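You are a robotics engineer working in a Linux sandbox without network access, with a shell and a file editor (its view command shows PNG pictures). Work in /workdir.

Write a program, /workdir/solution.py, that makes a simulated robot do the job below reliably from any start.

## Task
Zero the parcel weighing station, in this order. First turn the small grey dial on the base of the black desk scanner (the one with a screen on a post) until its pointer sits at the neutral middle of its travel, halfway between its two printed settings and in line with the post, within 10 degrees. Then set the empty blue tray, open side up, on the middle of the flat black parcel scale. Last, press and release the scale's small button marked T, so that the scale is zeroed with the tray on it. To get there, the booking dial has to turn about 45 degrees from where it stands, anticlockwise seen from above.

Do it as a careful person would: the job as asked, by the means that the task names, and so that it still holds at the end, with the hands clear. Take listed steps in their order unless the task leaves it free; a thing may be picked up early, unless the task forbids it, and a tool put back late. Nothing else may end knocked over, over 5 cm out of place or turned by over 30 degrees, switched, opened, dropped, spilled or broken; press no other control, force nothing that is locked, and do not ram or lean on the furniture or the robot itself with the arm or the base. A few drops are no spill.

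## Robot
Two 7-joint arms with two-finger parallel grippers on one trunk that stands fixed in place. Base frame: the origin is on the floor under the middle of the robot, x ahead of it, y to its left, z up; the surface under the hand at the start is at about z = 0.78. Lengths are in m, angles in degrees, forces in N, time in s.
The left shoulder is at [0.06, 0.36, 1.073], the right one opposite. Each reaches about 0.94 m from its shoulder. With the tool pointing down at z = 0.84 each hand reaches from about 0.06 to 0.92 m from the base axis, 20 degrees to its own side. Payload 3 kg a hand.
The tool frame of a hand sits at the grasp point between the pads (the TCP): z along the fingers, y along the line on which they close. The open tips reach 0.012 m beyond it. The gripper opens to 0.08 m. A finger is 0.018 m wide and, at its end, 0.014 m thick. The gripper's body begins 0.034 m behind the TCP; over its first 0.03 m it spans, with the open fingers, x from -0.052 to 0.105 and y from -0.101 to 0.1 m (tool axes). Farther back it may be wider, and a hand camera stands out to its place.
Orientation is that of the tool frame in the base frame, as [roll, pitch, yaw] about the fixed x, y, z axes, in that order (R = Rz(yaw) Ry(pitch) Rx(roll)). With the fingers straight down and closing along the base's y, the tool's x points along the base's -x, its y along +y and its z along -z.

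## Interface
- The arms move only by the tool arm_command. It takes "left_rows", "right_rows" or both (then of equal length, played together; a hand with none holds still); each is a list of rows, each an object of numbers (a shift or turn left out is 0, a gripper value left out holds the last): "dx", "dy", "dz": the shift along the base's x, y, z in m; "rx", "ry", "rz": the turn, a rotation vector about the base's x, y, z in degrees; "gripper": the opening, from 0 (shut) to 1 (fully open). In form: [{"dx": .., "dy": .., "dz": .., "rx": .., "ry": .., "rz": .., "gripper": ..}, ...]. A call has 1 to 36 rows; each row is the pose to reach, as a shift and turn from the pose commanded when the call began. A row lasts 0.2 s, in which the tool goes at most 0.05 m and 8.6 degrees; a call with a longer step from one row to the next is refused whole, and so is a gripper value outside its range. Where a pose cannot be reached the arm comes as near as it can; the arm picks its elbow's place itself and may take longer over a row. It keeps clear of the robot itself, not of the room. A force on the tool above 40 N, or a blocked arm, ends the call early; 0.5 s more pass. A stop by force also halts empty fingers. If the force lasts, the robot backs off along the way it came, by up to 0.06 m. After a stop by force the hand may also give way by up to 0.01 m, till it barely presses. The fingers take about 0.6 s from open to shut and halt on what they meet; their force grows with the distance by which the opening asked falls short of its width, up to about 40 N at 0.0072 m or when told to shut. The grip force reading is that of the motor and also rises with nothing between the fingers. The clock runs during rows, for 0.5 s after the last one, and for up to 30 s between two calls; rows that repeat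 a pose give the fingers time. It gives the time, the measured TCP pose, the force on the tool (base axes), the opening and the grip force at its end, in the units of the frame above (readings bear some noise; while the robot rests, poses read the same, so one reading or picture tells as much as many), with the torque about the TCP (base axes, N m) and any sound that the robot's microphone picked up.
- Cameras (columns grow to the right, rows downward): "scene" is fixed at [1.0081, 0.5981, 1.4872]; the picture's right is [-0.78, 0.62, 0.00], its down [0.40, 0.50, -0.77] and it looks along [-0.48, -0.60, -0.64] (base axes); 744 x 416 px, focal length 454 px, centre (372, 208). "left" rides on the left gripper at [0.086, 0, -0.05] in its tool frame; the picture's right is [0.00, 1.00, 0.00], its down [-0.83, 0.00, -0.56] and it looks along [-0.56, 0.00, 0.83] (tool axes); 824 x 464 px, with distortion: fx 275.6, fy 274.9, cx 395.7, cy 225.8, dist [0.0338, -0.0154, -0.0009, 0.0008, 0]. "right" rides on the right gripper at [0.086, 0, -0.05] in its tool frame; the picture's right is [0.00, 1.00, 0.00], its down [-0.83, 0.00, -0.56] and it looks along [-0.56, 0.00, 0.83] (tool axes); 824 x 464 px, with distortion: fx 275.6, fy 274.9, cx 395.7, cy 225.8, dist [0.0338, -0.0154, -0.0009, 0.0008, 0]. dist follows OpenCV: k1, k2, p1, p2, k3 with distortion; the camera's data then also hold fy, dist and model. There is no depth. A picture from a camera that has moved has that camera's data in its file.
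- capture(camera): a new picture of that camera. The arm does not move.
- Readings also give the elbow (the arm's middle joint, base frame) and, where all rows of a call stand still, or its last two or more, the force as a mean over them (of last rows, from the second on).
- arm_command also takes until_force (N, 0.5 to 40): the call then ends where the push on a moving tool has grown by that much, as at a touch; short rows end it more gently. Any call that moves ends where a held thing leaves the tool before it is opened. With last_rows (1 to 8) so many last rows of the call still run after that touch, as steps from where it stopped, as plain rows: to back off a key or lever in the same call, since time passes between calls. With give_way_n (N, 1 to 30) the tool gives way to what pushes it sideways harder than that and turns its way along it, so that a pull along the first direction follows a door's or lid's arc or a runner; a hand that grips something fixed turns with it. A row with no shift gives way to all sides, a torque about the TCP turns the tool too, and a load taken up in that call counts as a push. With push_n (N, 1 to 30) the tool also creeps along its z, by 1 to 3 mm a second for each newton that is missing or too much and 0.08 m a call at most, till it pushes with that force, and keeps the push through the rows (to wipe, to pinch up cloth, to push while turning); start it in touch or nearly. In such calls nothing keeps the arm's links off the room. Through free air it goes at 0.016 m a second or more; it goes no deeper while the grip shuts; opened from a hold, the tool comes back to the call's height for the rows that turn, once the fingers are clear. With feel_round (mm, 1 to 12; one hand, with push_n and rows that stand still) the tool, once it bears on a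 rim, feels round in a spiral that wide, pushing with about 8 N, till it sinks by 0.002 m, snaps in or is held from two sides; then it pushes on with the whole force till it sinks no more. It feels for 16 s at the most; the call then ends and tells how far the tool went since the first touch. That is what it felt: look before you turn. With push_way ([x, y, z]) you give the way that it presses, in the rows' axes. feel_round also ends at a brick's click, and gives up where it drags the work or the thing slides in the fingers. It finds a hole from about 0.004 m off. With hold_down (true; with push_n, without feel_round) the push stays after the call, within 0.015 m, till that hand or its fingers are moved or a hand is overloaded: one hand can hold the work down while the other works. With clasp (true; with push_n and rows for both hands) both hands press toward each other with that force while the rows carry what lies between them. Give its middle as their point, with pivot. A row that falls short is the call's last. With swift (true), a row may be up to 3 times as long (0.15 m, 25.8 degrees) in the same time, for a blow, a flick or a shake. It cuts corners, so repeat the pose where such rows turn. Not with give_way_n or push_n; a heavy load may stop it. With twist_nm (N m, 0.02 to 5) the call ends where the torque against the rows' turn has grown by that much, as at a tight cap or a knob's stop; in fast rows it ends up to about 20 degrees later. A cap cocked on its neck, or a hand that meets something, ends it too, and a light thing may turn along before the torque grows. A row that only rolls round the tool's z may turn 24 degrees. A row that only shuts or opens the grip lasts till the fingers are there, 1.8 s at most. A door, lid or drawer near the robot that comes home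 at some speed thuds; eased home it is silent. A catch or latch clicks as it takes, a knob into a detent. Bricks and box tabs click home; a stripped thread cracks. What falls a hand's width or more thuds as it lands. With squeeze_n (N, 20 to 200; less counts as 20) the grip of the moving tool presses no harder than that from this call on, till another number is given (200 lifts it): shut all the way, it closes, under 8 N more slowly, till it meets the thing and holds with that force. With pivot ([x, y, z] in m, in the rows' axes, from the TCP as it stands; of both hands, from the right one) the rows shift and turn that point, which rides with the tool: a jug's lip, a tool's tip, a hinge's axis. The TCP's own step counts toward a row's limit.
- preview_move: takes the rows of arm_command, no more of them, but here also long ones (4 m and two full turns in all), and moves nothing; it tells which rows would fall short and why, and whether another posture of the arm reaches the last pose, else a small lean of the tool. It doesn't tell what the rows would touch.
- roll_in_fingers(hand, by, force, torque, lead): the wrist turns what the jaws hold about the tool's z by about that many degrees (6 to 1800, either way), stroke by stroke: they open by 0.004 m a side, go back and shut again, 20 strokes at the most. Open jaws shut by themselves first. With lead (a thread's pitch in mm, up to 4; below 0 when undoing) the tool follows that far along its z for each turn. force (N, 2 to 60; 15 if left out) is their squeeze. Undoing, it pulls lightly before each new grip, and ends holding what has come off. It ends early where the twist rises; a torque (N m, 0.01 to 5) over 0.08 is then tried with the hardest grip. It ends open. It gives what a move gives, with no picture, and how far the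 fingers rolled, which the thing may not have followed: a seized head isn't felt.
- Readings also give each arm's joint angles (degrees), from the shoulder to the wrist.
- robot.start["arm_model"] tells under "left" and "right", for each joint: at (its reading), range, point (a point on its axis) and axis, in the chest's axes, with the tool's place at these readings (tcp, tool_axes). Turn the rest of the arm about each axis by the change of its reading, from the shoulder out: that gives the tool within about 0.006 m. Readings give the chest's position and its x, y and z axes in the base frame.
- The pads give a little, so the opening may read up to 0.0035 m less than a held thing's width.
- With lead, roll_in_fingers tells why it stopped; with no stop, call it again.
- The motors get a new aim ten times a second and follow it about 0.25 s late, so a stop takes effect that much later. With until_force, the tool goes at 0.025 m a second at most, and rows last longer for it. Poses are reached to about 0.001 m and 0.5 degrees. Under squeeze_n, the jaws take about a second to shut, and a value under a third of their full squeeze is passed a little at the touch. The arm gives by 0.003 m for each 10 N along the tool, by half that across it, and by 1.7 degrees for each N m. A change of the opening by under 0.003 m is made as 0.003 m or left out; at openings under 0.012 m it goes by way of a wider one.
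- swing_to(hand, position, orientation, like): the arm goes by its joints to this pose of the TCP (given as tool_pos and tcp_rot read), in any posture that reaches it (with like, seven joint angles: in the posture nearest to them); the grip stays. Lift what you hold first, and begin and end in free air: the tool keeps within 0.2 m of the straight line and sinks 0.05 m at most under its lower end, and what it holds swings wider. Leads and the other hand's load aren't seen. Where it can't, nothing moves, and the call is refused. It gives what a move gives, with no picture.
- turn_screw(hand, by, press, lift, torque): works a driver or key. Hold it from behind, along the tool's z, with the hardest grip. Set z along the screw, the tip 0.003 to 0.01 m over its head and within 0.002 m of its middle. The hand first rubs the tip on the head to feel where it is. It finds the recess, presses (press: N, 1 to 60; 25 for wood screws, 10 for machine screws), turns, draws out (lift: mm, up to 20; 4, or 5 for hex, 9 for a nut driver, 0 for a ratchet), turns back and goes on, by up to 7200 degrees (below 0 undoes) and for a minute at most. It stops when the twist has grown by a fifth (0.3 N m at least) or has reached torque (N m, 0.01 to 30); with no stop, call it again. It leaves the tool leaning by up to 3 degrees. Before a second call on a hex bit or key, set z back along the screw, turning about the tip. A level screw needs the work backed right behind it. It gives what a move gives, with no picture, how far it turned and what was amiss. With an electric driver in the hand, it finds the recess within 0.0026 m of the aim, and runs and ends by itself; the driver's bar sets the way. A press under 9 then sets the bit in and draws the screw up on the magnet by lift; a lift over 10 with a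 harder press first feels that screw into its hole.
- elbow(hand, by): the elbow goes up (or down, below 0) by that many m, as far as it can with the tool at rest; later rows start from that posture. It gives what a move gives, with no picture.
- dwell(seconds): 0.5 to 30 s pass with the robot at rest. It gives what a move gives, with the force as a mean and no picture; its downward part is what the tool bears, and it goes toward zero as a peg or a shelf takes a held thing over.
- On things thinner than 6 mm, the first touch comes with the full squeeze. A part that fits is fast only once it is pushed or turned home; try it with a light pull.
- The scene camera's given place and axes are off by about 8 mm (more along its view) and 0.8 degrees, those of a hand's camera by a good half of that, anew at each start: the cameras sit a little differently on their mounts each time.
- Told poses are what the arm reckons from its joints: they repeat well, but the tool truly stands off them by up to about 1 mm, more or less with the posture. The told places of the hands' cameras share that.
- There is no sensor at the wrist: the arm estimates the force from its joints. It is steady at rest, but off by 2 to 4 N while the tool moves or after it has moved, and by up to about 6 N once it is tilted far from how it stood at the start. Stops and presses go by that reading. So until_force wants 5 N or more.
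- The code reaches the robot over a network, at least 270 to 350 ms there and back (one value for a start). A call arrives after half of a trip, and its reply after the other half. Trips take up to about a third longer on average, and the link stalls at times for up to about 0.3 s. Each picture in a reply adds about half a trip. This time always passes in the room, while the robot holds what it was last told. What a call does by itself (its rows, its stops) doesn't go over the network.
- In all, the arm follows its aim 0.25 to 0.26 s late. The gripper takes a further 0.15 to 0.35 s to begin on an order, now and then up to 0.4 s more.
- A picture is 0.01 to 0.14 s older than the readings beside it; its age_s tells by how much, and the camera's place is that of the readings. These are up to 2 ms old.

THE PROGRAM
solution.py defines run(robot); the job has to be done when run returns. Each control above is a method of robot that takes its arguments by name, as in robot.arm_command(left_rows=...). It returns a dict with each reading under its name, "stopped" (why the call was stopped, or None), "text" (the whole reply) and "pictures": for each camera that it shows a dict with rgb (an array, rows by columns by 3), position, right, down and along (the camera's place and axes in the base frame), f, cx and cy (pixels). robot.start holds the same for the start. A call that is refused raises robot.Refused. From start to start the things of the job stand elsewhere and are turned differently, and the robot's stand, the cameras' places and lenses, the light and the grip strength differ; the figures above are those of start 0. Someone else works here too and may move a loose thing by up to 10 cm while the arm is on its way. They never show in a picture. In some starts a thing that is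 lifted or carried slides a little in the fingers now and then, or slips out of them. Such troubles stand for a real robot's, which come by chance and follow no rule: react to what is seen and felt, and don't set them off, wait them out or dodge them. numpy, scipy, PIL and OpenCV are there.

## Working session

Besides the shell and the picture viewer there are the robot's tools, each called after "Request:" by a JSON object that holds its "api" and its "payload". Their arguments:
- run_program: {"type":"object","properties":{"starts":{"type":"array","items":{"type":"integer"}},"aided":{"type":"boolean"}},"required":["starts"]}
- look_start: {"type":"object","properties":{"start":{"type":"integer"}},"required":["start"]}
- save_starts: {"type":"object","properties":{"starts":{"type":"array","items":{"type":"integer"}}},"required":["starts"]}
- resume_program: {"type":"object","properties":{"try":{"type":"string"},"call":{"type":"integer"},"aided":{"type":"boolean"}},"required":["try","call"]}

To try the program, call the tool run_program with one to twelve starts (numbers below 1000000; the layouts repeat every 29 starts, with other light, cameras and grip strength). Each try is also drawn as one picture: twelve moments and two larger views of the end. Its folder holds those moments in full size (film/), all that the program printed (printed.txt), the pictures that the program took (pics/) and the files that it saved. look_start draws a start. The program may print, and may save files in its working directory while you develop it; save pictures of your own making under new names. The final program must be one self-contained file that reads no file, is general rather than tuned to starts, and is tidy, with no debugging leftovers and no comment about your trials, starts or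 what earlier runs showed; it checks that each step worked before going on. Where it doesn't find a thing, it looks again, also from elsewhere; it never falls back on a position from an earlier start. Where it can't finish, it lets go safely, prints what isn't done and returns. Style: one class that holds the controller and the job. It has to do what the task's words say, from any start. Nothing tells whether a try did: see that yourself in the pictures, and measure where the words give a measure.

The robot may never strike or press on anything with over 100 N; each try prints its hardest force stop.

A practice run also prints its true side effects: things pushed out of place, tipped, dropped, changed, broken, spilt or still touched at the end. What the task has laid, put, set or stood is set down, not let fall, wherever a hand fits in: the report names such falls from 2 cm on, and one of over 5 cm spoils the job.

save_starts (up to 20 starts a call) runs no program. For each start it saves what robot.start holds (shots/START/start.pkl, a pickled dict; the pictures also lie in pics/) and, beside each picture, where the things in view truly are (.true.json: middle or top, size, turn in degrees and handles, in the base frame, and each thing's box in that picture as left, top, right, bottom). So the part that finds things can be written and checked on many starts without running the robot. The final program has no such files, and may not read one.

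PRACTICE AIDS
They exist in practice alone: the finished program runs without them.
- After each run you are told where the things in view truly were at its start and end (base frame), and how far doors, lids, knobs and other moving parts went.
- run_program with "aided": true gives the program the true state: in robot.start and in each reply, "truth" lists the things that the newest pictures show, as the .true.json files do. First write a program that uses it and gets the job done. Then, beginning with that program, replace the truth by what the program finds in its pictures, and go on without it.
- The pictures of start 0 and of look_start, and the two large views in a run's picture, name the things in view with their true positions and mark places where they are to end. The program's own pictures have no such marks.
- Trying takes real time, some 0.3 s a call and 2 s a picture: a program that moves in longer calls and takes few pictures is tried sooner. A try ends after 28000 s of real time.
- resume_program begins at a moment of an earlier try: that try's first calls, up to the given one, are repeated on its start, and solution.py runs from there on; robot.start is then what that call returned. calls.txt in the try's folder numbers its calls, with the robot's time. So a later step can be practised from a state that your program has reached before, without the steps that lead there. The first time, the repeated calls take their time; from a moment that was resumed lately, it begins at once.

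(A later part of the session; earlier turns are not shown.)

```bash
cd /workdir; cat dev/src.py
```

```text
"""Zero the parcel weighing station: centre the scanner's dial, set the tray on the scale, press T.

The left arm does the work and finds everything with its hand camera; the right arm waits at the side.
A pose is (x, y, z, azimuth, tilt): the azimuth is the direction in which the camera's side of the hand
faces, and the tilt leans the fingers from straight down towards it. Lengths in m, angles in degrees.
"""
from types import SimpleNamespace

import cv2
import numpy as np
from scipy.optimize import minimize
from scipy.spatial.transform import Rotation

TABLE = 0.78
TRAVEL = TABLE + 0.15           # the hand passes over the things on the table and under the scanner's head

KEY_LEVEL = TABLE + 0.035       # tops of the scanner's yellow key and red switch
KEY_SPAN = 0.19                 # from the key to the switch
KEYS_AHEAD = 0.010              # from the dial's axis to the line between them
STRIPE_RISE = 0.0195            # the pointer's red stripe above that level
STRIPE_RADIUS = 0.0085          # from the dial's axis to the stripe's middle
DIAL_TOLERANCE = 4.0

PAN_TOP = TABLE + 0.028
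DISPLAY = (0.024, 0.0595)
DISPLAY_TO_PAN = 0.133
DISPLAY_TO_BUTTON = 0.081
BUTTON_TOP = PAN_TOP + 0.003

TRAY = np.array([0.25, 0.19, 0.03])
TRAY_WALL = 0.086               # from the tray's middle to a long wall
GRIP_DEPTH = 0.010              # of the grasp point under the rim
TRAY_TOLERANCE = 0.012

ROW_KEYS = ("dx", "dy", "dz", "rx", "ry", "rz")


class WeighingStation:
    """Moves the arms, reads the pictures and does the three steps of the job."""

    def __init__(self, robot):
        self.robot = robot
        self.reading = robot.start
        picture = robot.start["pictures"]["left"]
        axes = np.array([picture["right"], picture["down"], picture["along"]])
        self.tool_in_camera = axes @ self.attitude().as_matrix()
        self.tcp_in_camera = axes @ (self.pose()[:3] - picture["position"])
        self.scale = None
        self.obstacles = np.zeros((0, 3))
        self.holding = False
        self.done = {"the dial at its middle": False, "the tray on the scale": False, "the scale zeroed": False}

    # ---- Geometry

    @staticmethod
    def unit(angle):
        return np.array([np.cos(np.radians(angle)), np.sin(np.radians(angle))])

    @staticmethod
    def bearing(vector):
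        return np.degrees(np.arctan2(vector[1], vector[0]))

    @staticmethod
    def wrap(angle, period=360):
        return (angle + period / 2) % period - period / 2

    def axes(self, heading):
        """Rows: the level directions along the heading and to its left."""
        return np.array([self.unit(heading), self.unit(heading + 90)])

    # ---- Motion

    def attitude(self, hand="left"):
        return Rotation.from_euler("xyz", self.reading[f"{hand}_tcp_rot"], degrees=True)

    def pose(self, hand="left"):
        """The measured pose, with the azimuth between -90 and 270, as the wrist can turn."""
        _, closing, fingers = self.attitude(hand).as_matrix().T
        azimuth = self.bearing(closing) + 90
        tilt = np.degrees(np.arctan2(fingers[:2] @ self.unit(azimuth), -fingers[2]))
        return np.array([*self.reading[f"{hand}_tool_pos"], azimuth, tilt])

    def move(self, goal, step=0.04, grip=None, hold=0, hand="left", **options):
        """Go straight to a pose. False where a touch that was felt for, or the loss of the load, ends the move."""
        now, goal = self.pose(hand), np.array(goal, float)
        count = max(1, np.linalg.norm((goal - now)[:3]) / step, np.linalg.norm((goal - now)[3:]) / 7)
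        path = np.linspace(now, goal, int(np.ceil(count)) + 1)[1:]
        path = np.vstack([path, *[goal] * hold])
        for part in np.array_split(path, int(np.ceil(len(path) / 24))):
            turns = Rotation.from_euler("ZYX", [(azimuth, -tilt, 180) for azimuth, tilt in part[:, 3:]], degrees=True)
            turns = (turns * self.attitude(hand).inv()).as_rotvec(degrees=True)
            rows = [dict(zip(ROW_KEYS, row)) for row in np.c_[part[:, :3] - self.pose(hand)[:3], turns].tolist()]
            if grip is not None:
                rows = [dict(row, gripper=grip) for row in rows]
            self.reading = self.robot.arm_command(**{f"{hand}_rows": rows}, **options)
            if self.holding and not self.has_wall():
                self.holding = False
                return False
            if self.reading["stopped"]:
                if "until_force" in options:
                    return False
                raise RuntimeError(f"the {hand} arm was stopped: {self.reading['stopped']}")
        if np.linalg.norm((self.pose(hand) - goal)[:3]) > 0.02:
            raise RuntimeError(f"the {hand} hand does not reach {goal[:3].round(2)}")
        return True

    def move_to_height(self, height, **options):
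        x, y, _, azimuth, tilt = self.pose()
        return self.move((x, y, height, azimuth, tilt), **options)

    def set_grip(self, opening, **options):
        self.move(self.pose(), grip=opening, hold=5, **options)

    def travel(self, goal, **options):
        """Go to a pose on the level, so as to stay clear of what is on the table and of the scanner's head."""
        x, y, z, azimuth, tilt = goal
        level = max(TRAVEL, min(z, self.pose()[2]))
        if abs(self.pose()[2] - level) > 0.025:
            self.move_to_height(level)
        if abs(z - level) > 0.025:
            self.move((x, y, level, azimuth, tilt), **options)
        self.move(goal, **options)

    def has_wall(self):
        return 0.001 < self.reading["left_gripper_width"] < 0.009

    # ---- Pictures

    def look(self):
        picture = self.robot.capture(camera="left")["pictures"]["left"]
        axes = np.array([picture["right"], picture["down"], picture["along"]])
        return SimpleNamespace(rgb=cv2.GaussianBlur(picture["rgb"].astype(np.float32), (0, 0), 0.7), lens=picture,
                               axes=axes, origin=self.pose()[:3] - self.tcp_in_camera @ axes)

    def search(self, name, find, poses, go=None):
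        """Look from one pose after another until the thing is found."""
        for pose in poses:
            (go or self.move)(pose)
            found = find(self.look())
            if found is not None:
                return found
        raise RuntimeError(f"{name} was not found")

    @staticmethod
    def colours(view, points):
        """Colours at a grid of points in the camera's axes, and which of the points are in the picture."""
        lens = view.lens
        depth = np.maximum(points[..., 2], 1e-3)
        x, y = points[..., 0] / depth, points[..., 1] / depth
        r2 = np.minimum(x * x + y * y, 4.0)
        k1, k2, p1, p2, k3 = lens.get("dist", np.zeros(5))
        radial = 1 + r2 * (k1 + r2 * (k2 + r2 * k3))
        u = lens["cx"] + lens["f"] * (x * radial + 2 * p1 * x * y + p2 * (r2 + 2 * x * x))
        v = lens["cy"] + lens.get("fy", lens["f"]) * (y * radial + 2 * p2 * x * y + p1 * (r2 + 2 * y * y))
        rows, columns = view.rgb.shape[:2]
        seen = (r2 < 4.0) & (u >= 0) & (u <= columns - 1) & (v >= 0) & (v <= rows - 1)
        rgb = cv2.remap(view.rgb, u.astype(np.float32), v.astype(np.float32), cv2.INTER_LINEAR)
        return rgb * seen[..., None], seen

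    def plan(self, view, level, centre, half, cell, heading=0.0):
        """The picture redrawn as a map of one level: its colours, which cells are seen, and where they lie."""
        grid = np.meshgrid(*(np.arange(-round(h / cell), round(h / cell) + 1) * cell for h in half))
        xy = np.asarray(centre) + np.dstack(grid) @ self.axes(heading)
        points = np.dstack([xy, np.full(xy.shape[:2], level)])
        return (*self.colours(view, (points - view.origin) @ view.axes.T), xy)

    def find_pads(self, view):
        """Fit the outline of the open pads to the picture. Gives the grasp point in the camera's axes."""
        face = 500 * self.reading["left_gripper_width"]
        profile = [(4, 11.5), (-3, 11.5), (-5, 11.4), (-7.5, 10), (-8.7, 7.5), (-8.8, -1), (-8.8, -3), (-8.8, -5)]
        edges, outward = [], []
        for side in (-1, 1):
            edges += [(x, side * face, z) for x, z in profile]
            outward += [(0, -side, 0)] * len(profile)
            for depth in (2, 3.5, 5, 6.5):
                edges += [(7.0, side * (face + depth), 10.5), (-8.8, side * (face + depth), -6.5)]
                outward += [(0.6, 0, 0.8), (-0.6, 0, -0.8)]
        edges, outward = (np.array(mm) / 1000 @ self.tool_in_camera.T for mm in (edges, outward))

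        def beside(places, gap):
            points = np.atleast_2d(places)[:, None] + edges
            return [self.colours(view, points + sign * gap * outward)[0].mean(-1) + 5 for sign in (1, -1)]

        steps = np.linspace(-0.018, 0.018, 31)
        places = self.tcp_in_camera + np.stack(np.meshgrid(steps, steps, steps), -1).reshape(-1, 3)
        outside, inside = beside(places, 1.2)
        best = places[np.minimum(np.log(outside / inside), 0.5).mean(1).argmax()]
        simplex = best + np.vstack([np.zeros(3), 0.0008 * np.eye(3)])
        best = minimize(lambda place: -np.subtract(*beside(place, 0.5)).mean(), best, method="Nelder-Mead",
                        options={"initial_simplex": simplex, "xatol": 2e-5}).x
        outside, inside = beside(best, 1.2)
        return best if np.mean(outside > 1.2 * inside) > 0.8 else None

    @staticmethod
    def spots(strength, xy, size):
        """Middles and strengths of the spots that are about this many cells across."""
        strength = cv2.morphologyEx(cv2.GaussianBlur(strength, (0, 0), size / 10), cv2.MORPH_TOPHAT,
                                    np.ones((3 * size, 3 * size), np.uint8))
        peak = cv2.dilate(strength, np.ones((2 * size + 1, 2 * size + 1), np.uint8))
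        mask = ((strength > 0.5 * peak) & (peak > 8)).astype(np.uint8)
        found = []
        for outline in cv2.findContours(mask, cv2.RETR_EXTERNAL, cv2.CHAIN_APPROX_NONE)[0]:
            spot = cv2.fillConvexPoly(np.zeros_like(mask), cv2.convexHull(outline), 1) > 0
            if 0.2 < spot.sum() / size ** 2 < 3:
                found.append((xy[spot].mean(0), strength[spot].max()))
        return found

    def find_scanner(self, view, centre, half, cell):
        """The scanner's dark panel bears a yellow key and a red switch, with the dial between them."""
        rgb, _, xy = self.plan(view, KEY_LEVEL, centre, half, cell)
        red, green, blue = np.moveaxis(rgb, -1, 0)
        keys = self.spots(np.minimum(red, green) - blue, xy, round(0.018 / cell))
        switches = self.spots(red - np.maximum(green, blue), xy, round(0.018 / cell))
        best, best_score = None, 0.35
        for key, yellowness in keys:
            for switch, redness in switches:
                span, heading = np.linalg.norm(switch - key), self.wrap(self.bearing(switch - key) - 90)
                if abs(span / KEY_SPAN - 1) > 0.12 or abs(heading) > 50:
                    continue
                panel = self.plan(view, KEY_LEVEL, (key + switch) / 2, (0.025, 0.075), 0.002, heading)[0]
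                score = min(yellowness, redness) / (np.percentile(panel.max(-1), 60) + 5)
                if score > best_score:
                    sight = np.append((key + switch) / 2, KEY_LEVEL) - view.origin
                    x, y, level = view.origin + sight * KEY_SPAN / span
                    best = SimpleNamespace(axis=(x, y) - KEYS_AHEAD * self.unit(heading), level=level, heading=heading)
                    best_score = score
        return best

    def find_dial(self, view, near):
        """The dial from close by, with the angle of its pointer, anticlockwise from the line to the post."""
        dial = self.find_scanner(view, near.axis, (0.09, 0.16), 0.0005)
        if dial is None:
            return None
        rgb, _, xy = self.plan(view, dial.level + STRIPE_RISE, dial.axis, (0.022, 0.022), 0.00025)
        redness = rgb[..., 0] - rgb[..., 1:].mean(-1)
        redness -= np.median(redness)
        if redness.max() < 10:
            return None
        _, labels, stats, _ = cv2.connectedComponentsWithStats((redness > 0.45 * redness.max()).astype(np.uint8))
        stripe = xy[labels == 1 + stats[1:, cv2.CC_STAT_AREA].argmax()]
        spread, directions = np.linalg.eigh(np.cov(stripe.T, bias=True))
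        if not 0.008 < np.sqrt(12 * spread[1]) < 0.018 or spread[0] > spread[1] / 6:
            return None
        dial.angle = self.wrap(self.bearing(directions[:, 1]) - dial.heading, 180)
        dial.axis = stripe.mean(0) - STRIPE_RADIUS * self.unit(dial.heading + dial.angle)
        return dial

    def find_scale(self, view):
        """The scale has a pale display on its black top, and the button marked T to the right of that."""
        cell = 0.001
        rgb, _, xy = self.plan(view, PAN_TOP, view.origin[:2], (0.35, 0.45), cell)
        grey = rgb[..., 1]
        mask = grey > np.maximum(0.62 * cv2.dilate(grey, np.ones((15, 15), np.uint8)),
                                 1.5 * cv2.erode(grey, np.ones((25, 25), np.uint8)))
        for outline in cv2.findContours(mask.astype(np.uint8), cv2.RETR_LIST, cv2.CHAIN_APPROX_NONE)[0]:
            middle, size, angle = cv2.minAreaRect(outline)
            if np.abs(np.sort(size) * cell - DISPLAY).max() > 0.004:
                continue
            display = xy[0, 0] + np.array(middle) * cell
            for heading in angle + np.array([0, 180] if size[0] < size[1] else [90, 270]):
                pale = np.median(self.plan(view, PAN_TOP, display, (0.01, 0.026), cell, heading)[0][..., 1])
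                guess = display + DISPLAY_TO_BUTTON * self.unit(heading - 90)
                patch, seen, places = self.plan(view, BUTTON_TOP, guess, (0.011, 0.011), cell / 2, heading)
                dark, white = np.median(patch[..., 1]), patch[..., 1].max()
                if not seen.all() or dark > 0.55 * pale or white < (dark + pale) / 2:
                    continue
                letter = places[patch[..., 1] > (dark + white) / 2]
                if np.ptp(letter, axis=0).max() < 0.012:
                    button = (letter.min(0) + letter.max(0)) / 2
                    heading = self.wrap(self.bearing(button - display) + 90)
                    return SimpleNamespace(display=display, button=button, heading=heading,
                                           pan=display + DISPLAY_TO_PAN * self.unit(heading),
                                           zero=self.shows_zero(view, display, heading))
        return None

    def shows_zero(self, view, display, heading):
        """Whether the display reads "0 g": two characters, the first of them a tall ring."""
        grey = self.plan(view, PAN_TOP, display, (0.027, 0.0105), 0.00025, heading - 90)[0][..., 1]
        ink = 1 - grey / np.maximum(cv2.morphologyEx(grey, cv2.MORPH_CLOSE, np.ones((31, 31), np.uint8)), 1)
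        outlines, nesting = cv2.findContours((ink > 0.5 * ink.max()).astype(np.uint8), cv2.RETR_CCOMP,
                                             cv2.CHAIN_APPROX_SIMPLE)
< truncated lines 283-300 >
...])
        best, best_score = None, 0.08
        for yaw in yaws:
            rgb, seen, xy = self.plan(view, rim, centre, TRAY[:2] / 2 + reach, cell, yaw)
            score = cv2.boxFilter((2 * self.blueness(rgb) - 1) * seen, -1, box, borderType=cv2.BORDER_CONSTANT)
            score[np.linalg.norm(xy - centre, axis=-1) > reach] = 0
            if score.max() > best_score:
                best, best_score = np.append(xy[np.unravel_index(score.argmax(), score.shape)], yaw), score.max()
        if best is None:
            return None
        run = np.linspace(-0.46, 0.46, 30)
        outward = np.repeat([(1, 0), (-1, 0), (0, 1), (0, -1)], len(run), axis=0)
        outline = (outward / 2 + np.tile(run, 4)[:, None] * np.abs(outward[:, ::-1])) * TRAY[:2]
        across = outline + np.linspace(-0.012, 0.012, 25)[:, None, None] * outward
        slopes = np.c_[outward, outline[:, 0] * outward[:, 1] - outline[:, 1] * outward[:, 0]]
        for _ in range(4):
            points = np.dstack([best[:2] + across @ self.axes(best[2]), np.full(across.shape[:2], rim)])
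            rgb, seen = self.colours(view, (points - view.origin) @ view.axes.T)
            blue = self.blueness(rgb)
            sharp = seen.all(0) & (blue[:4].mean(0) > 0.7) & (blue[-4:].mean(0) < 0.3)
            error = (blue.sum(0) - 12.5) * 0.001
            weighted = slopes.T * sharp / np.hypot(1, error / 0.003)
            step = np.linalg.solve(weighted @ slopes + 1e-3 * np.eye(3), weighted @ error)
            best += np.append(step[:2] @ self.axes(best[2]), np.degrees(step[2]))
        if sharp.reshape(2, -1).sum(1).min() < 3:
            return None
        return SimpleNamespace(centre=best[:2], yaw=best[2], rim=rim)

    def find_obstacles(self, views):
        """Points that stand higher than the tray, from the level at which the views agree."""
        levels = TABLE + np.arange(-0.01, 0.155, 0.005)
        centre = np.mean([view.origin[:2] for view in views], axis=0)
        match = []
        for level in levels:
            colours, seen, places = zip(*(self.plan(view, level, centre, (0.33, 0.28), 0.002) for view in views))
            detail = [grey - cv2.blur(grey, (7, 7)) for grey in np.log(np.mean(colours, -1) + 10)]
            shared = cv2.blur(np.mean(detail, 0) ** 2, (11, 11))
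            differing = cv2.blur(np.var(detail, 0), (11, 11))
            inside = cv2.erode(np.all(seen, 0).astype(np.uint8), np.ones((17, 17), np.uint8))
            match.append(inside * shared / (differing + 0.0003))
        match = np.array(match)
        height = levels[match.argmax(0)]
        rival = np.where(np.abs(levels[:, None, None] - height) > 0.022, match, 0).max(0)
        sure = (match.max(0) > np.maximum(3, 2 * rival)) & (height > TABLE + 0.045) & (height < levels[-1])
        sure = cv2.morphologyEx(sure.astype(np.uint8), cv2.MORPH_OPEN, np.ones((3, 3), np.uint8)) > 0
        return np.c_[places[0][sure], height[sure]]

    # ---- The dial

    def prepare(self):
        """Make room, find the scanner from afar, turn the camera to the front and learn how it sits on the hand."""
        self.move((0.40, -0.66, 1.17, 130, 0), hand="right")
        dial = self.search("the scanner", lambda view: self.find_scanner(view, (0.85, 0.1), (0.3, 0.5), 0.002),
                           [(0.52, 0.22, 1.06, 180, -12), (0.54, 0.08, 1.03, 180, -20), (0.54, 0.34, 1.03, 180, -20),
                            (0.50, -0.10, 1.10, 180, -12)])
        self.move((0.48, 0.33, 1.02, 180, 0), grip=1)
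        self.move((0.48, 0.33, 1.02, 0, 0))
        self.tcp_in_camera = self.search("the outline of the pads", self.find_pads,
                                         [(0.50, 0.33, 1.00, 0, 18), (0.50, 0.40, 0.96, 0, 14),
                                          (0.50, 0.27, 0.94, 0, 18), (0.54, 0.36, 1.00, 0, 8)])
        self.scale = self.search("the scale", self.find_scale,
                                 [(0.54, y, 0.98, 0, 22) for y in (0.2, 0.05, 0.35)] + [(0.60, 0.15, 0.94, 0, 28)])
        return dial

    def by_dial(self, dial, ahead, left, up, tilt=45):
        return (*(dial.axis + (ahead, left) @ self.axes(dial.heading)), dial.level + up, dial.heading, tilt)

    def read_dial(self, dial, ahead, up, tilt):
        poses = [self.by_dial(dial, ahead - back, left, up + back / 2, tilt)
                 for back, left in ((0, 0), (0.015, 0.015), (0.015, -0.015), (0.03, 0))]
        return self.search("the dial's pointer", lambda view: self.find_dial(view, dial), poses,
                           lambda pose: self.move(pose, step=0.015))

    def centre_dial(self, dial):
        """Push the knob's tail out of its detent with one pad, then line the knob up between both."""
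        self.travel(self.by_dial(dial, -0.22, 0, 0.105, tilt=25), grip=0.5)
        dial = self.read_dial(dial, -0.11, 0.085, 38)
        dial = self.read_dial(dial, -0.035, 0.05, 45)
        trim = 0.0
        for _ in range(4):
            if abs(dial.angle) <= DIAL_TOLERANCE:
                break
            self.move(self.by_dial(dial, -0.017, 0, 0.021), step=0.006)
            if abs(dial.angle) > 20:
                side = np.sign(dial.angle)
                self.move(self.by_dial(dial, -0.017, side * 0.005, 0.021), step=0.003)
                self.move(self.by_dial(dial, -0.024, side * 0.014, 0.021), step=0.0015, hold=1)
            else:
                trim += STRIPE_RADIUS * np.radians(dial.angle)
            self.move(self.by_dial(dial, -0.018, trim, 0.021), step=0.004)
            self.set_grip(0, squeeze_n=20)
            self.set_grip(0.5, squeeze_n=200)
            dial = self.read_dial(dial, -0.035, 0.05, 45)
        self.move(self.by_dial(dial, -0.22, 0, 0.105, tilt=25), step=0.03)
        print(f"The dial's pointer is {dial.angle:.1f} degrees from its middle.")
        if abs(dial.angle) > 2 * DIAL_TOLERANCE:
            raise RuntimeError("the dial does not stay at its middle")
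        self.done["the dial at its middle"] = True

    # ---- The tray

    def on_scale(self, point):
        return bool(np.all(np.abs(self.axes(self.scale.heading) @ (point - self.scale.pan)) < 0.125))

    def centred(self, tray):
        """Whether the tray lies on the middle of the pan, crosswise, which leaves the button free."""
        return (np.linalg.norm(tray.centre - self.scale.pan) < TRAY_TOLERANCE
                and abs(self.wrap(tray.yaw - self.scale.heading - 90, 180)) < 6)

    def inspect_scale(self):
        """Look at the scale from above and give the tray, if it is on it. The tray may hide the display."""
        for ahead, left, height in ((0.03, -0.02, 0.95), (0.01, -0.06, 0.94), (0.02, 0.02, 0.93)):
            place = self.scale.display + (ahead, left) @ self.axes(self.scale.heading)
            self.travel((*place, height, self.scale.heading, 22), grip=0)
            view = self.look()
            scale = self.find_scale(view)
            self.scale = scale or self.scale
            tray = self.find_tray(view, PAN_TOP + TRAY[2], self.scale.pan, 0.17)
            if tray and not self.on_scale(tray.centre):
                tray = None
            if scale or (tray and not self.centred(tray)):
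                return tray
        raise RuntimeError("the scale's display and button were not found")

    def survey_table(self):
        """Map what stands tall on the free side of the table, and give the tray if it is in sight."""
        views = []
        for x, y in ((0.44, -0.15), (0.36, -0.13), (0.38, -0.21)):
            self.travel((x, y, 1.12, 90, 24), grip=1)
            views.append(self.look())
        self.obstacles = self.find_obstacles(views)
        return self.find_tray(views[-1], TABLE + TRAY[2], views[-1].origin[:2], 0.3)

    def locate_tray(self, near):
        """Look down on the place where the tray should be, then on the scale and the rest of the table."""
        for place in (near, self.scale.pan, (0.38, -0.2), (0.48, 0.0), (0.4, 0.2)):
            if self.on_scale(place):
                tray = self.inspect_scale()
            else:
                self.travel((*np.clip(place, (0.34, -0.24), (0.48, 0.25)), 1.10, 90, 24), grip=1)
                view = self.look()
                tray = self.find_tray(view, TABLE + TRAY[2], view.origin[:2], 0.3)
            if tray:
                return tray
        raise RuntimeError("the tray was not found")

    def choose_grip(self, tray):
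        """The long wall to take and the way round to take it, so that the hand has room."""
        grips = []
        for wall in (tray.yaw + 90, tray.yaw - 90):
            point = tray.centre + TRAY_WALL * self.unit(wall)
            for side in (-1, 1):
                azimuth = 90 + self.wrap(wall + 90 * side - 90)
                if abs(azimuth - 90) > 120:
                    continue
                ahead, left = self.axes(azimuth) @ (self.obstacles[:, :2] - point).T
                under_hand = (ahead > -0.06) & (ahead < 0.115) & (np.abs(left) < 0.11)
                in_the_way = np.sum(under_hand & (self.obstacles[:, 2] > tray.rim + 0.02))
                cost = in_the_way / 50 + 20 * max(0, 0.29 - point[0]) + 0.3 * side + abs(azimuth - 90) / 360
                grips.append(SimpleNamespace(point=point, azimuth=azimuth, side=side, cost=cost))
        return min(grips, key=lambda grip: grip.cost)

    def still_there(self, tray):
        """Whether a look from where the hand is shows the tray where it was seen last."""
        now = self.find_tray(self.look(), tray.rim, tray.centre, 0.03, tray.yaw + np.array([0, -4, 4]))
        return (now is not None and np.linalg.norm(now.centre - tray.centre) < TRAY_TOLERANCE
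                and abs(now.yaw - tray.yaw) < 4)

    def grasp(self, tray, grip):
        """Take the wall between the pads. False where the tray has moved or the pads do not hold it."""
        self.travel((*grip.point, TRAVEL, grip.azimuth, 0), grip=0.6)
        if not self.move((*grip.point, tray.rim + 0.035, grip.azimuth, 0), step=0.01, until_force=12):
            return False
        if not self.still_there(tray):
            print("The tray has moved.")
            return False
        if not self.move((*grip.point, tray.rim - GRIP_DEPTH, grip.azimuth, 0), step=0.005, until_force=10):
            print("The hand has met something over the tray.")
            return False
        self.set_grip(0)
        self.holding = self.has_wall()
        if not self.holding:
            print("The pads have missed the tray's wall.")
            self.set_grip(0.6)
        return self.holding

    def carry(self, tray, grip):
        """Bring the tray over the pan, along the front of the scale. False where it is lost on the way."""
        ahead, left = self.axes(self.scale.heading)
        goal = self.scale.pan + grip.side * TRAY_WALL * ahead
        azimuth = self.scale.heading + 90
        if tray.rim > PAN_TOP + TRAY[2] / 2:
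            height, route = PAN_TOP + 0.045, [goal]
        else:
            lane = goal - 0.16 * ahead
            height, route = TRAVEL, [lane + min(0, (tray.centre - self.scale.pan) @ left + 0.05) * left,
                                     lane - 0.05 * left, goal]
        return (self.move((*grip.point, tray.rim + 0.015, grip.azimuth, 0), step=0.008)
                and self.move((*grip.point, height, grip.azimuth, 0), step=0.02)
                and all(self.move((*point, height, azimuth, 0), step=0.025) for point in route)
                and self.move((*goal, min(height, PAN_TOP + 0.06), azimuth, 0), step=0.015))

    def set_down(self, surface):
        """Lower the tray until the surface bears it, and only then let go."""
        self.move_to_height(surface + TRAY[2] - GRIP_DEPTH - 0.004, step=0.004, until_force=6)
        self.holding = False
        self.set_grip(0.5)
        self.move_to_height(self.pose()[2] + 0.05, step=0.015)

    def place_tray(self, tray):
        for _ in range(6):
            grip = self.choose_grip(tray)
            print(f"Tray at {tray.centre.round(3)} {tray.yaw:.0f}, grip {grip.azimuth:.0f} {grip.side} {grip.cost:.2f}")
            near = tray.centre
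            if self.grasp(tray, grip):
                if self.carry(tray, grip):
                    self.set_down(PAN_TOP)
                    return
                print("The tray has slipped from the fingers.", self.reading["stopped"])
                near = self.pose()[:2] - TRAY_WALL * self.unit(self.pose()[3] - 90 * grip.side)
            tray = self.locate_tray(near)
        raise RuntimeError("the tray could not be brought to the scale")

    # ---- The button

    def press_tare(self, tray):
        """Press and release T with the shut fingers, unless the tray has moved in the meantime."""
        hover = (*self.scale.button, BUTTON_TOP + 0.035, self.scale.heading, 0)
        self.travel(hover, grip=0)
        if not self.still_there(tray):
            print("The tray has moved on the scale.")
            return False
        touched = not self.move((*self.scale.button, BUTTON_TOP + 0.004, self.scale.heading, 0),
                                step=0.004, hold=2, until_force=7)
        self.move(hover, step=0.015)
        return touched

    # ---- The job

    def zero_with_tray(self):
        """After every action look at the scale afresh; T is pressed last, with the tray on the middle."""
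        pressed = False
        for _ in range(12):
            tray = self.inspect_scale()
            placed = tray is not None and self.centred(tray)
            zeroed = placed and pressed and self.scale.zero
            self.done.update({"the tray on the scale": placed, "the scale zeroed": zeroed})
            if zeroed:
                offset = 1000 * np.linalg.norm(tray.centre - self.scale.pan)
                print(f"The tray is {offset:.0f} mm from the middle of the scale, and the display reads 0 g.")
                return
            if placed:
                pressed = self.press_tare(tray)
            else:
                pressed = False
                self.place_tray(tray or self.survey_table() or self.locate_tray(self.scale.pan))
        raise RuntimeError("the scale does not read zero with the tray on its middle")

    def let_go(self):
        """Put down what is held and take the hand away."""
        if self.holding:
            self.set_down(TABLE)
        self.set_grip(0.6)
        self.travel((0.50, 0.30, 1.0, self.pose()[3], 0))

    def run(self):
        try:
            self.centre_dial(self.prepare())
            self.zero_with_tray()
        except (RuntimeError, self.robot.Refused) as trouble:
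            missing = ", ".join(step for step, done in self.done.items() if not done)
            print(f"Not done: {missing} ({trouble}).")
            try:
                self.let_go()
            except (RuntimeError, self.robot.Refused) as trouble:
                print(f"The hand could not be taken away ({trouble}).")


def run(robot):
    WeighingStation(robot).run()
```

```bash
cd /workdir; cat dev/trace.txt; cat dev/mk.sh; ls runs; cat runs/009_start18/printed.txt; cat runs/009_start18/trace.txt | cut -c1-330
```

```text
class _Trace:
    def __init__(s, robot):
        s.r = robot; s.start = robot.start; s.Refused = robot.Refused; s.f = open("trace.txt", "w"); s.n = 0
    def __getattr__(s, name):
        def call(**kw):
            L = getattr(s.r, name)(**kw); s.n += 1
            tr = [t for t in L.get("truth", []) if t["name"] == "weighing tray"]
            tr = [(t["centre"], t["yaw"], t["tilt"], t["foot_top_z"]) for t in tr]
            if name == "capture":
                print(s.n, "capture", tr, file=s.f, flush=True)
            else:
                extra = [l for l in L["text"].split("\n") if l and not l.startswith(("left", "right", "t:", "chest"))]
                print(s.n, L["t"], L["left_tool_pos"], L["left_tcp_rot"], "F", L["left_wrist_force"], "T", L["left_torque"], "w", L["left_gripper_width"],
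                      "q", [round(q) for q in L["left_joint angles"]], L["stopped"], extra, tr, file=s.f, flush=True)
            return L
        return call


def run(robot):
    WeighingStation(_Trace(robot)).run()
#!/bin/sh
cd /workdir; if [ "$1" = t ]; then cat dev/src.py dev/trace.txt > solution.py; else cp dev/src.py solution.py; fi; python -c "import solution"
003_start1
004_start1
005_start1
006_start10
006_start11
006_start12
006_start13
006_start2
006_start3
006_start4
006_start5
006_start6
006_start7
006_start8
006_start9
007_start14
007_start15
007_start28
008_start12
008_start15
008_start4
008_start5
009_start16
009_start17
009_start18
009_start19
009_start20
009_start21
009_start22
009_start23
009_start24
009_start25
009_start26
009_start27
Not done: the dial at its middle, the tray on the scale, the scale zeroed (the left arm was stopped: stopped in row 4 (left hand): the force on the tool passed its limit at 40 N (the readings are from after the stop); the commanded pose is now the measured one).
1 3.5 [0.4943, 0.3141, 1.1535] [180.0, 0.0, 179.9] F [-0.3, -0.4, -0.3] T [0.05, 0.13, -0.02] w 0.0801 q [2, -22, 3, 130, 1, 73, 5] None [] [([0.289, -0.24, 0.795], -171.0, 0, [0.78, 0.81])]
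2 5.2 [0.5193, 0.2196, 1.0597] [179.9, 12.1, 179.9] F [-0.5, 0.5, 0.0] T [-0.09, 0.11, 0.05] w 0.0801 q [5, -16, 12, 141, 0, 43, 18] None [] [([0.289, -0.24, 0.795], -171.0, 0, [0.78, 0.81])]
3 capture [([0.289, -0.24, 0.795], -171.0, 0, [0.78, 0.81])]
4 7.5 [0.4804, 0.3305, 1.0198] [-179.7, 0.0, 180.0] F [1.4, -0.4, -0.5] T [0.04, 0.21, 0.09] w 0.0801 q [1, -18, 2, 146, 1, 52, 3] None [] [([0.289, -0.24, 0.795], -171.0, 0, [0.78, 0.81])]
5 10.9 [0.4803, 0.33, 1.0202] [179.7, 0.0, 90.0] F [-0.6, -0.7, 0.1] T [0.01, 0.11, 0.1] w 0.0801 q [14, -18, -9, 146, -4, 52, -83] None [] [([0.289, -0.24, 0.795], -171.0, 0, [0.78, 0.81])]
6 14.4 [0.4799, 0.33, 1.0202] [-179.7, -0.1, -0.1] F [-0.2, 0.2, 0.5] T [0.08, 0.1, -0.01] w 0.0801 q [26, -20, -22, 146, -9, 52, -169] None [] [([0.289, -0.24, 0.795], -171.0, 0, [0.78, 0.81])]
7 15.9 [0.4998, 0.3304, 0.9999] [179.7, -17.7, 0.5] F [-0.1, -1.5, -2.4] T [0.02, 0.04, 0.02] w 0.0801 q [23, -20, -21, 156, -17, 26, -163] None [] [([0.289, -0.24, 0.795], -171.0, 0, [0.78, 0.81])]
8 capture [([0.289, -0.24, 0.795], -171.0, 0, [0.78, 0.81])]
9 18.4 [0.5405, 0.1997, 0.98] [-179.8, -22.2, 0.0] F [0.4, -1.0, -0.2] T [0.12, 0.2, 0.01] w 0.0801 q [26, -6, -8, 147, -24, 19, -141] None [] [([0.289, -0.24, 0.795], -171.0, 0, [0.78, 0.81])]
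10 capture [([0.289, -0.24, 0.795], -171.0, 0, [0.78, 0.81])]
11 20.3 [0.5404, 0.1995, 0.9305] [-179.9, -22.3, -0.1] F [0.8, 0.8, -1.6] T [-0.16, 0.12, -0.1] w 0.0801 q [24, 2, -8, 148, -32, 11, -134] None [] [([0.289, -0.24, 0.795], -171.0, 0, [0.78, 0.81])]
12 22.0 [0.6974, 0.1853, 0.9125] [179.6, -24.6, -1.4] F [0.5, 0.6, -1.7] T [-0.07, 0.02, -0.03] w 0.0399 q [16, 24, -2, 119, -20, 13, -149] None [] [([0.289, -0.24, 0.795], -171.0, 0, [0.78, 0.81])]
13 24.5 [0.8079, 0.1831, 0.8925] [-180.0, -38.3, -1.8] F [-0.4, 1.9, -1.8] T [-0.16, -0.1, -0.16] w 0.0399 q [21, 42, -11, 99, -22, 2, -144] None [] [([0.289, -0.24, 0.795], -171.0, 0, [0.78, 0.81])]
14 capture [([0.289, -0.24, 0.795], -171.0, 0, [0.78, 0.81])]
15 27.2 [0.8778, 0.179, 0.8658] [-179.8, -44.8, -0.6] F [-0.8, 1.6, -3.6] T [-0.33, -0.16, -0.25] w 0.0399 q [21, 57, -14, 79, -22, 1, -141] None [] [([0.289, -0.24, 0.795], -171.0, 0, [0.78, 0.81])]
16 capture [([0.289, -0.24, 0.795], -171.0, 0, [0.78, 0.81])]
17 29.9 [0.8969, 0.1795, 0.8373] [179.7, -45.1, 0.4] F [-1.3, 1.6, -3.3] T [-0.19, -0.23, -0.22] w 0.0399 q [19, 64, -13, 70, -21, 3, -141] None [] [([0.289, -0.24, 0.795], -171.0, 0, [0.78, 0.81])]
18 31.2 [0.897, 0.1733, 0.8366] [-179.6, -45.2, -0.5] F [-1.3, 1.6, -2.7] T [-0.09, -0.12, -0.14] w 0.0399 q [20, 65, -14, 70, -21, 3, -141] None [] [([0.289, -0.24, 0.795], -171.0, 0, [0.78, 0.81])]
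19 34.0 [0.8894, 0.1651, 0.8392] [-179.7, -45.0, -0.3] F [-0.8, 2.5, 0.7] T [-0.08, -0.1, -0.16] w 0.0403 q [22, 63, -15, 72, -21, 2, -139] None [] [([0.289, -0.24, 0.795], -171.0, 0, [0.78, 0.81])]
20 35.6 [0.8923, 0.1717, 0.837] [179.9, -44.9, 0.0] F [-1.3, 2.2, -3.8] T [-0.17, -0.2, -0.18] w 0.0403 q [20, 64, -14, 71, -21, 2, -140] stopped in row 4 (left hand): the force on the tool passed its limit at 40 N (the readings are from after the stop); the commanded pose is now the measured one ['heard: click', 'stops so far: 
21 37.6 [0.8923, 0.1716, 0.8372] [179.9, -44.9, 0.0] F [-0.5, 1.4, -4.0] T [-0.17, -0.2, -0.2] w 0.0479 q [20, 64, -14, 71, -21, 2, -140] None ['stops so far: 1, the hardest at 40 N'] [([0.289, -0.24, 0.795], -171.0, 0, [0.78, 0.81])]
22 39.3 [0.8913, 0.1716, 0.9301] [179.9, -44.9, -0.1] F [0.1, 0.4, -4.1] T [-0.11, -0.15, -0.12] w 0.0479 q [18, 52, -10, 77, -23, 8, -143] None ['stops so far: 1, the hardest at 40 N'] [([0.289, -0.24, 0.795], -171.0, 0, [0.78, 0.81])]
23 42.6 [0.5007, 0.3002, 0.9297] [179.8, -0.1, -0.1] F [0.8, -0.1, -1.6] T [0.04, 0.27, 0.01] w 0.0479 q [-2, -4, 10, 147, 2, 37, -174] None ['stops so far: 1, the hardest at 40 N'] [([0.289, -0.24, 0.795], -171.0, 0, [0.78, 0.81])]
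24 43.8 [0.4998, 0.2992, 1.0001] [-179.8, 0.2, -0.1] F [-0.4, -2.0, -1.2] T [0.17, 0.08, 0.04] w 0.0479 q [-1, -12, 9, 144, 2, 49, -174] None ['stops so far: 1, the hardest at 40 N'] [([0.289, -0.24, 0.795], -171.0, 0, [0.78, 0.81])]
```

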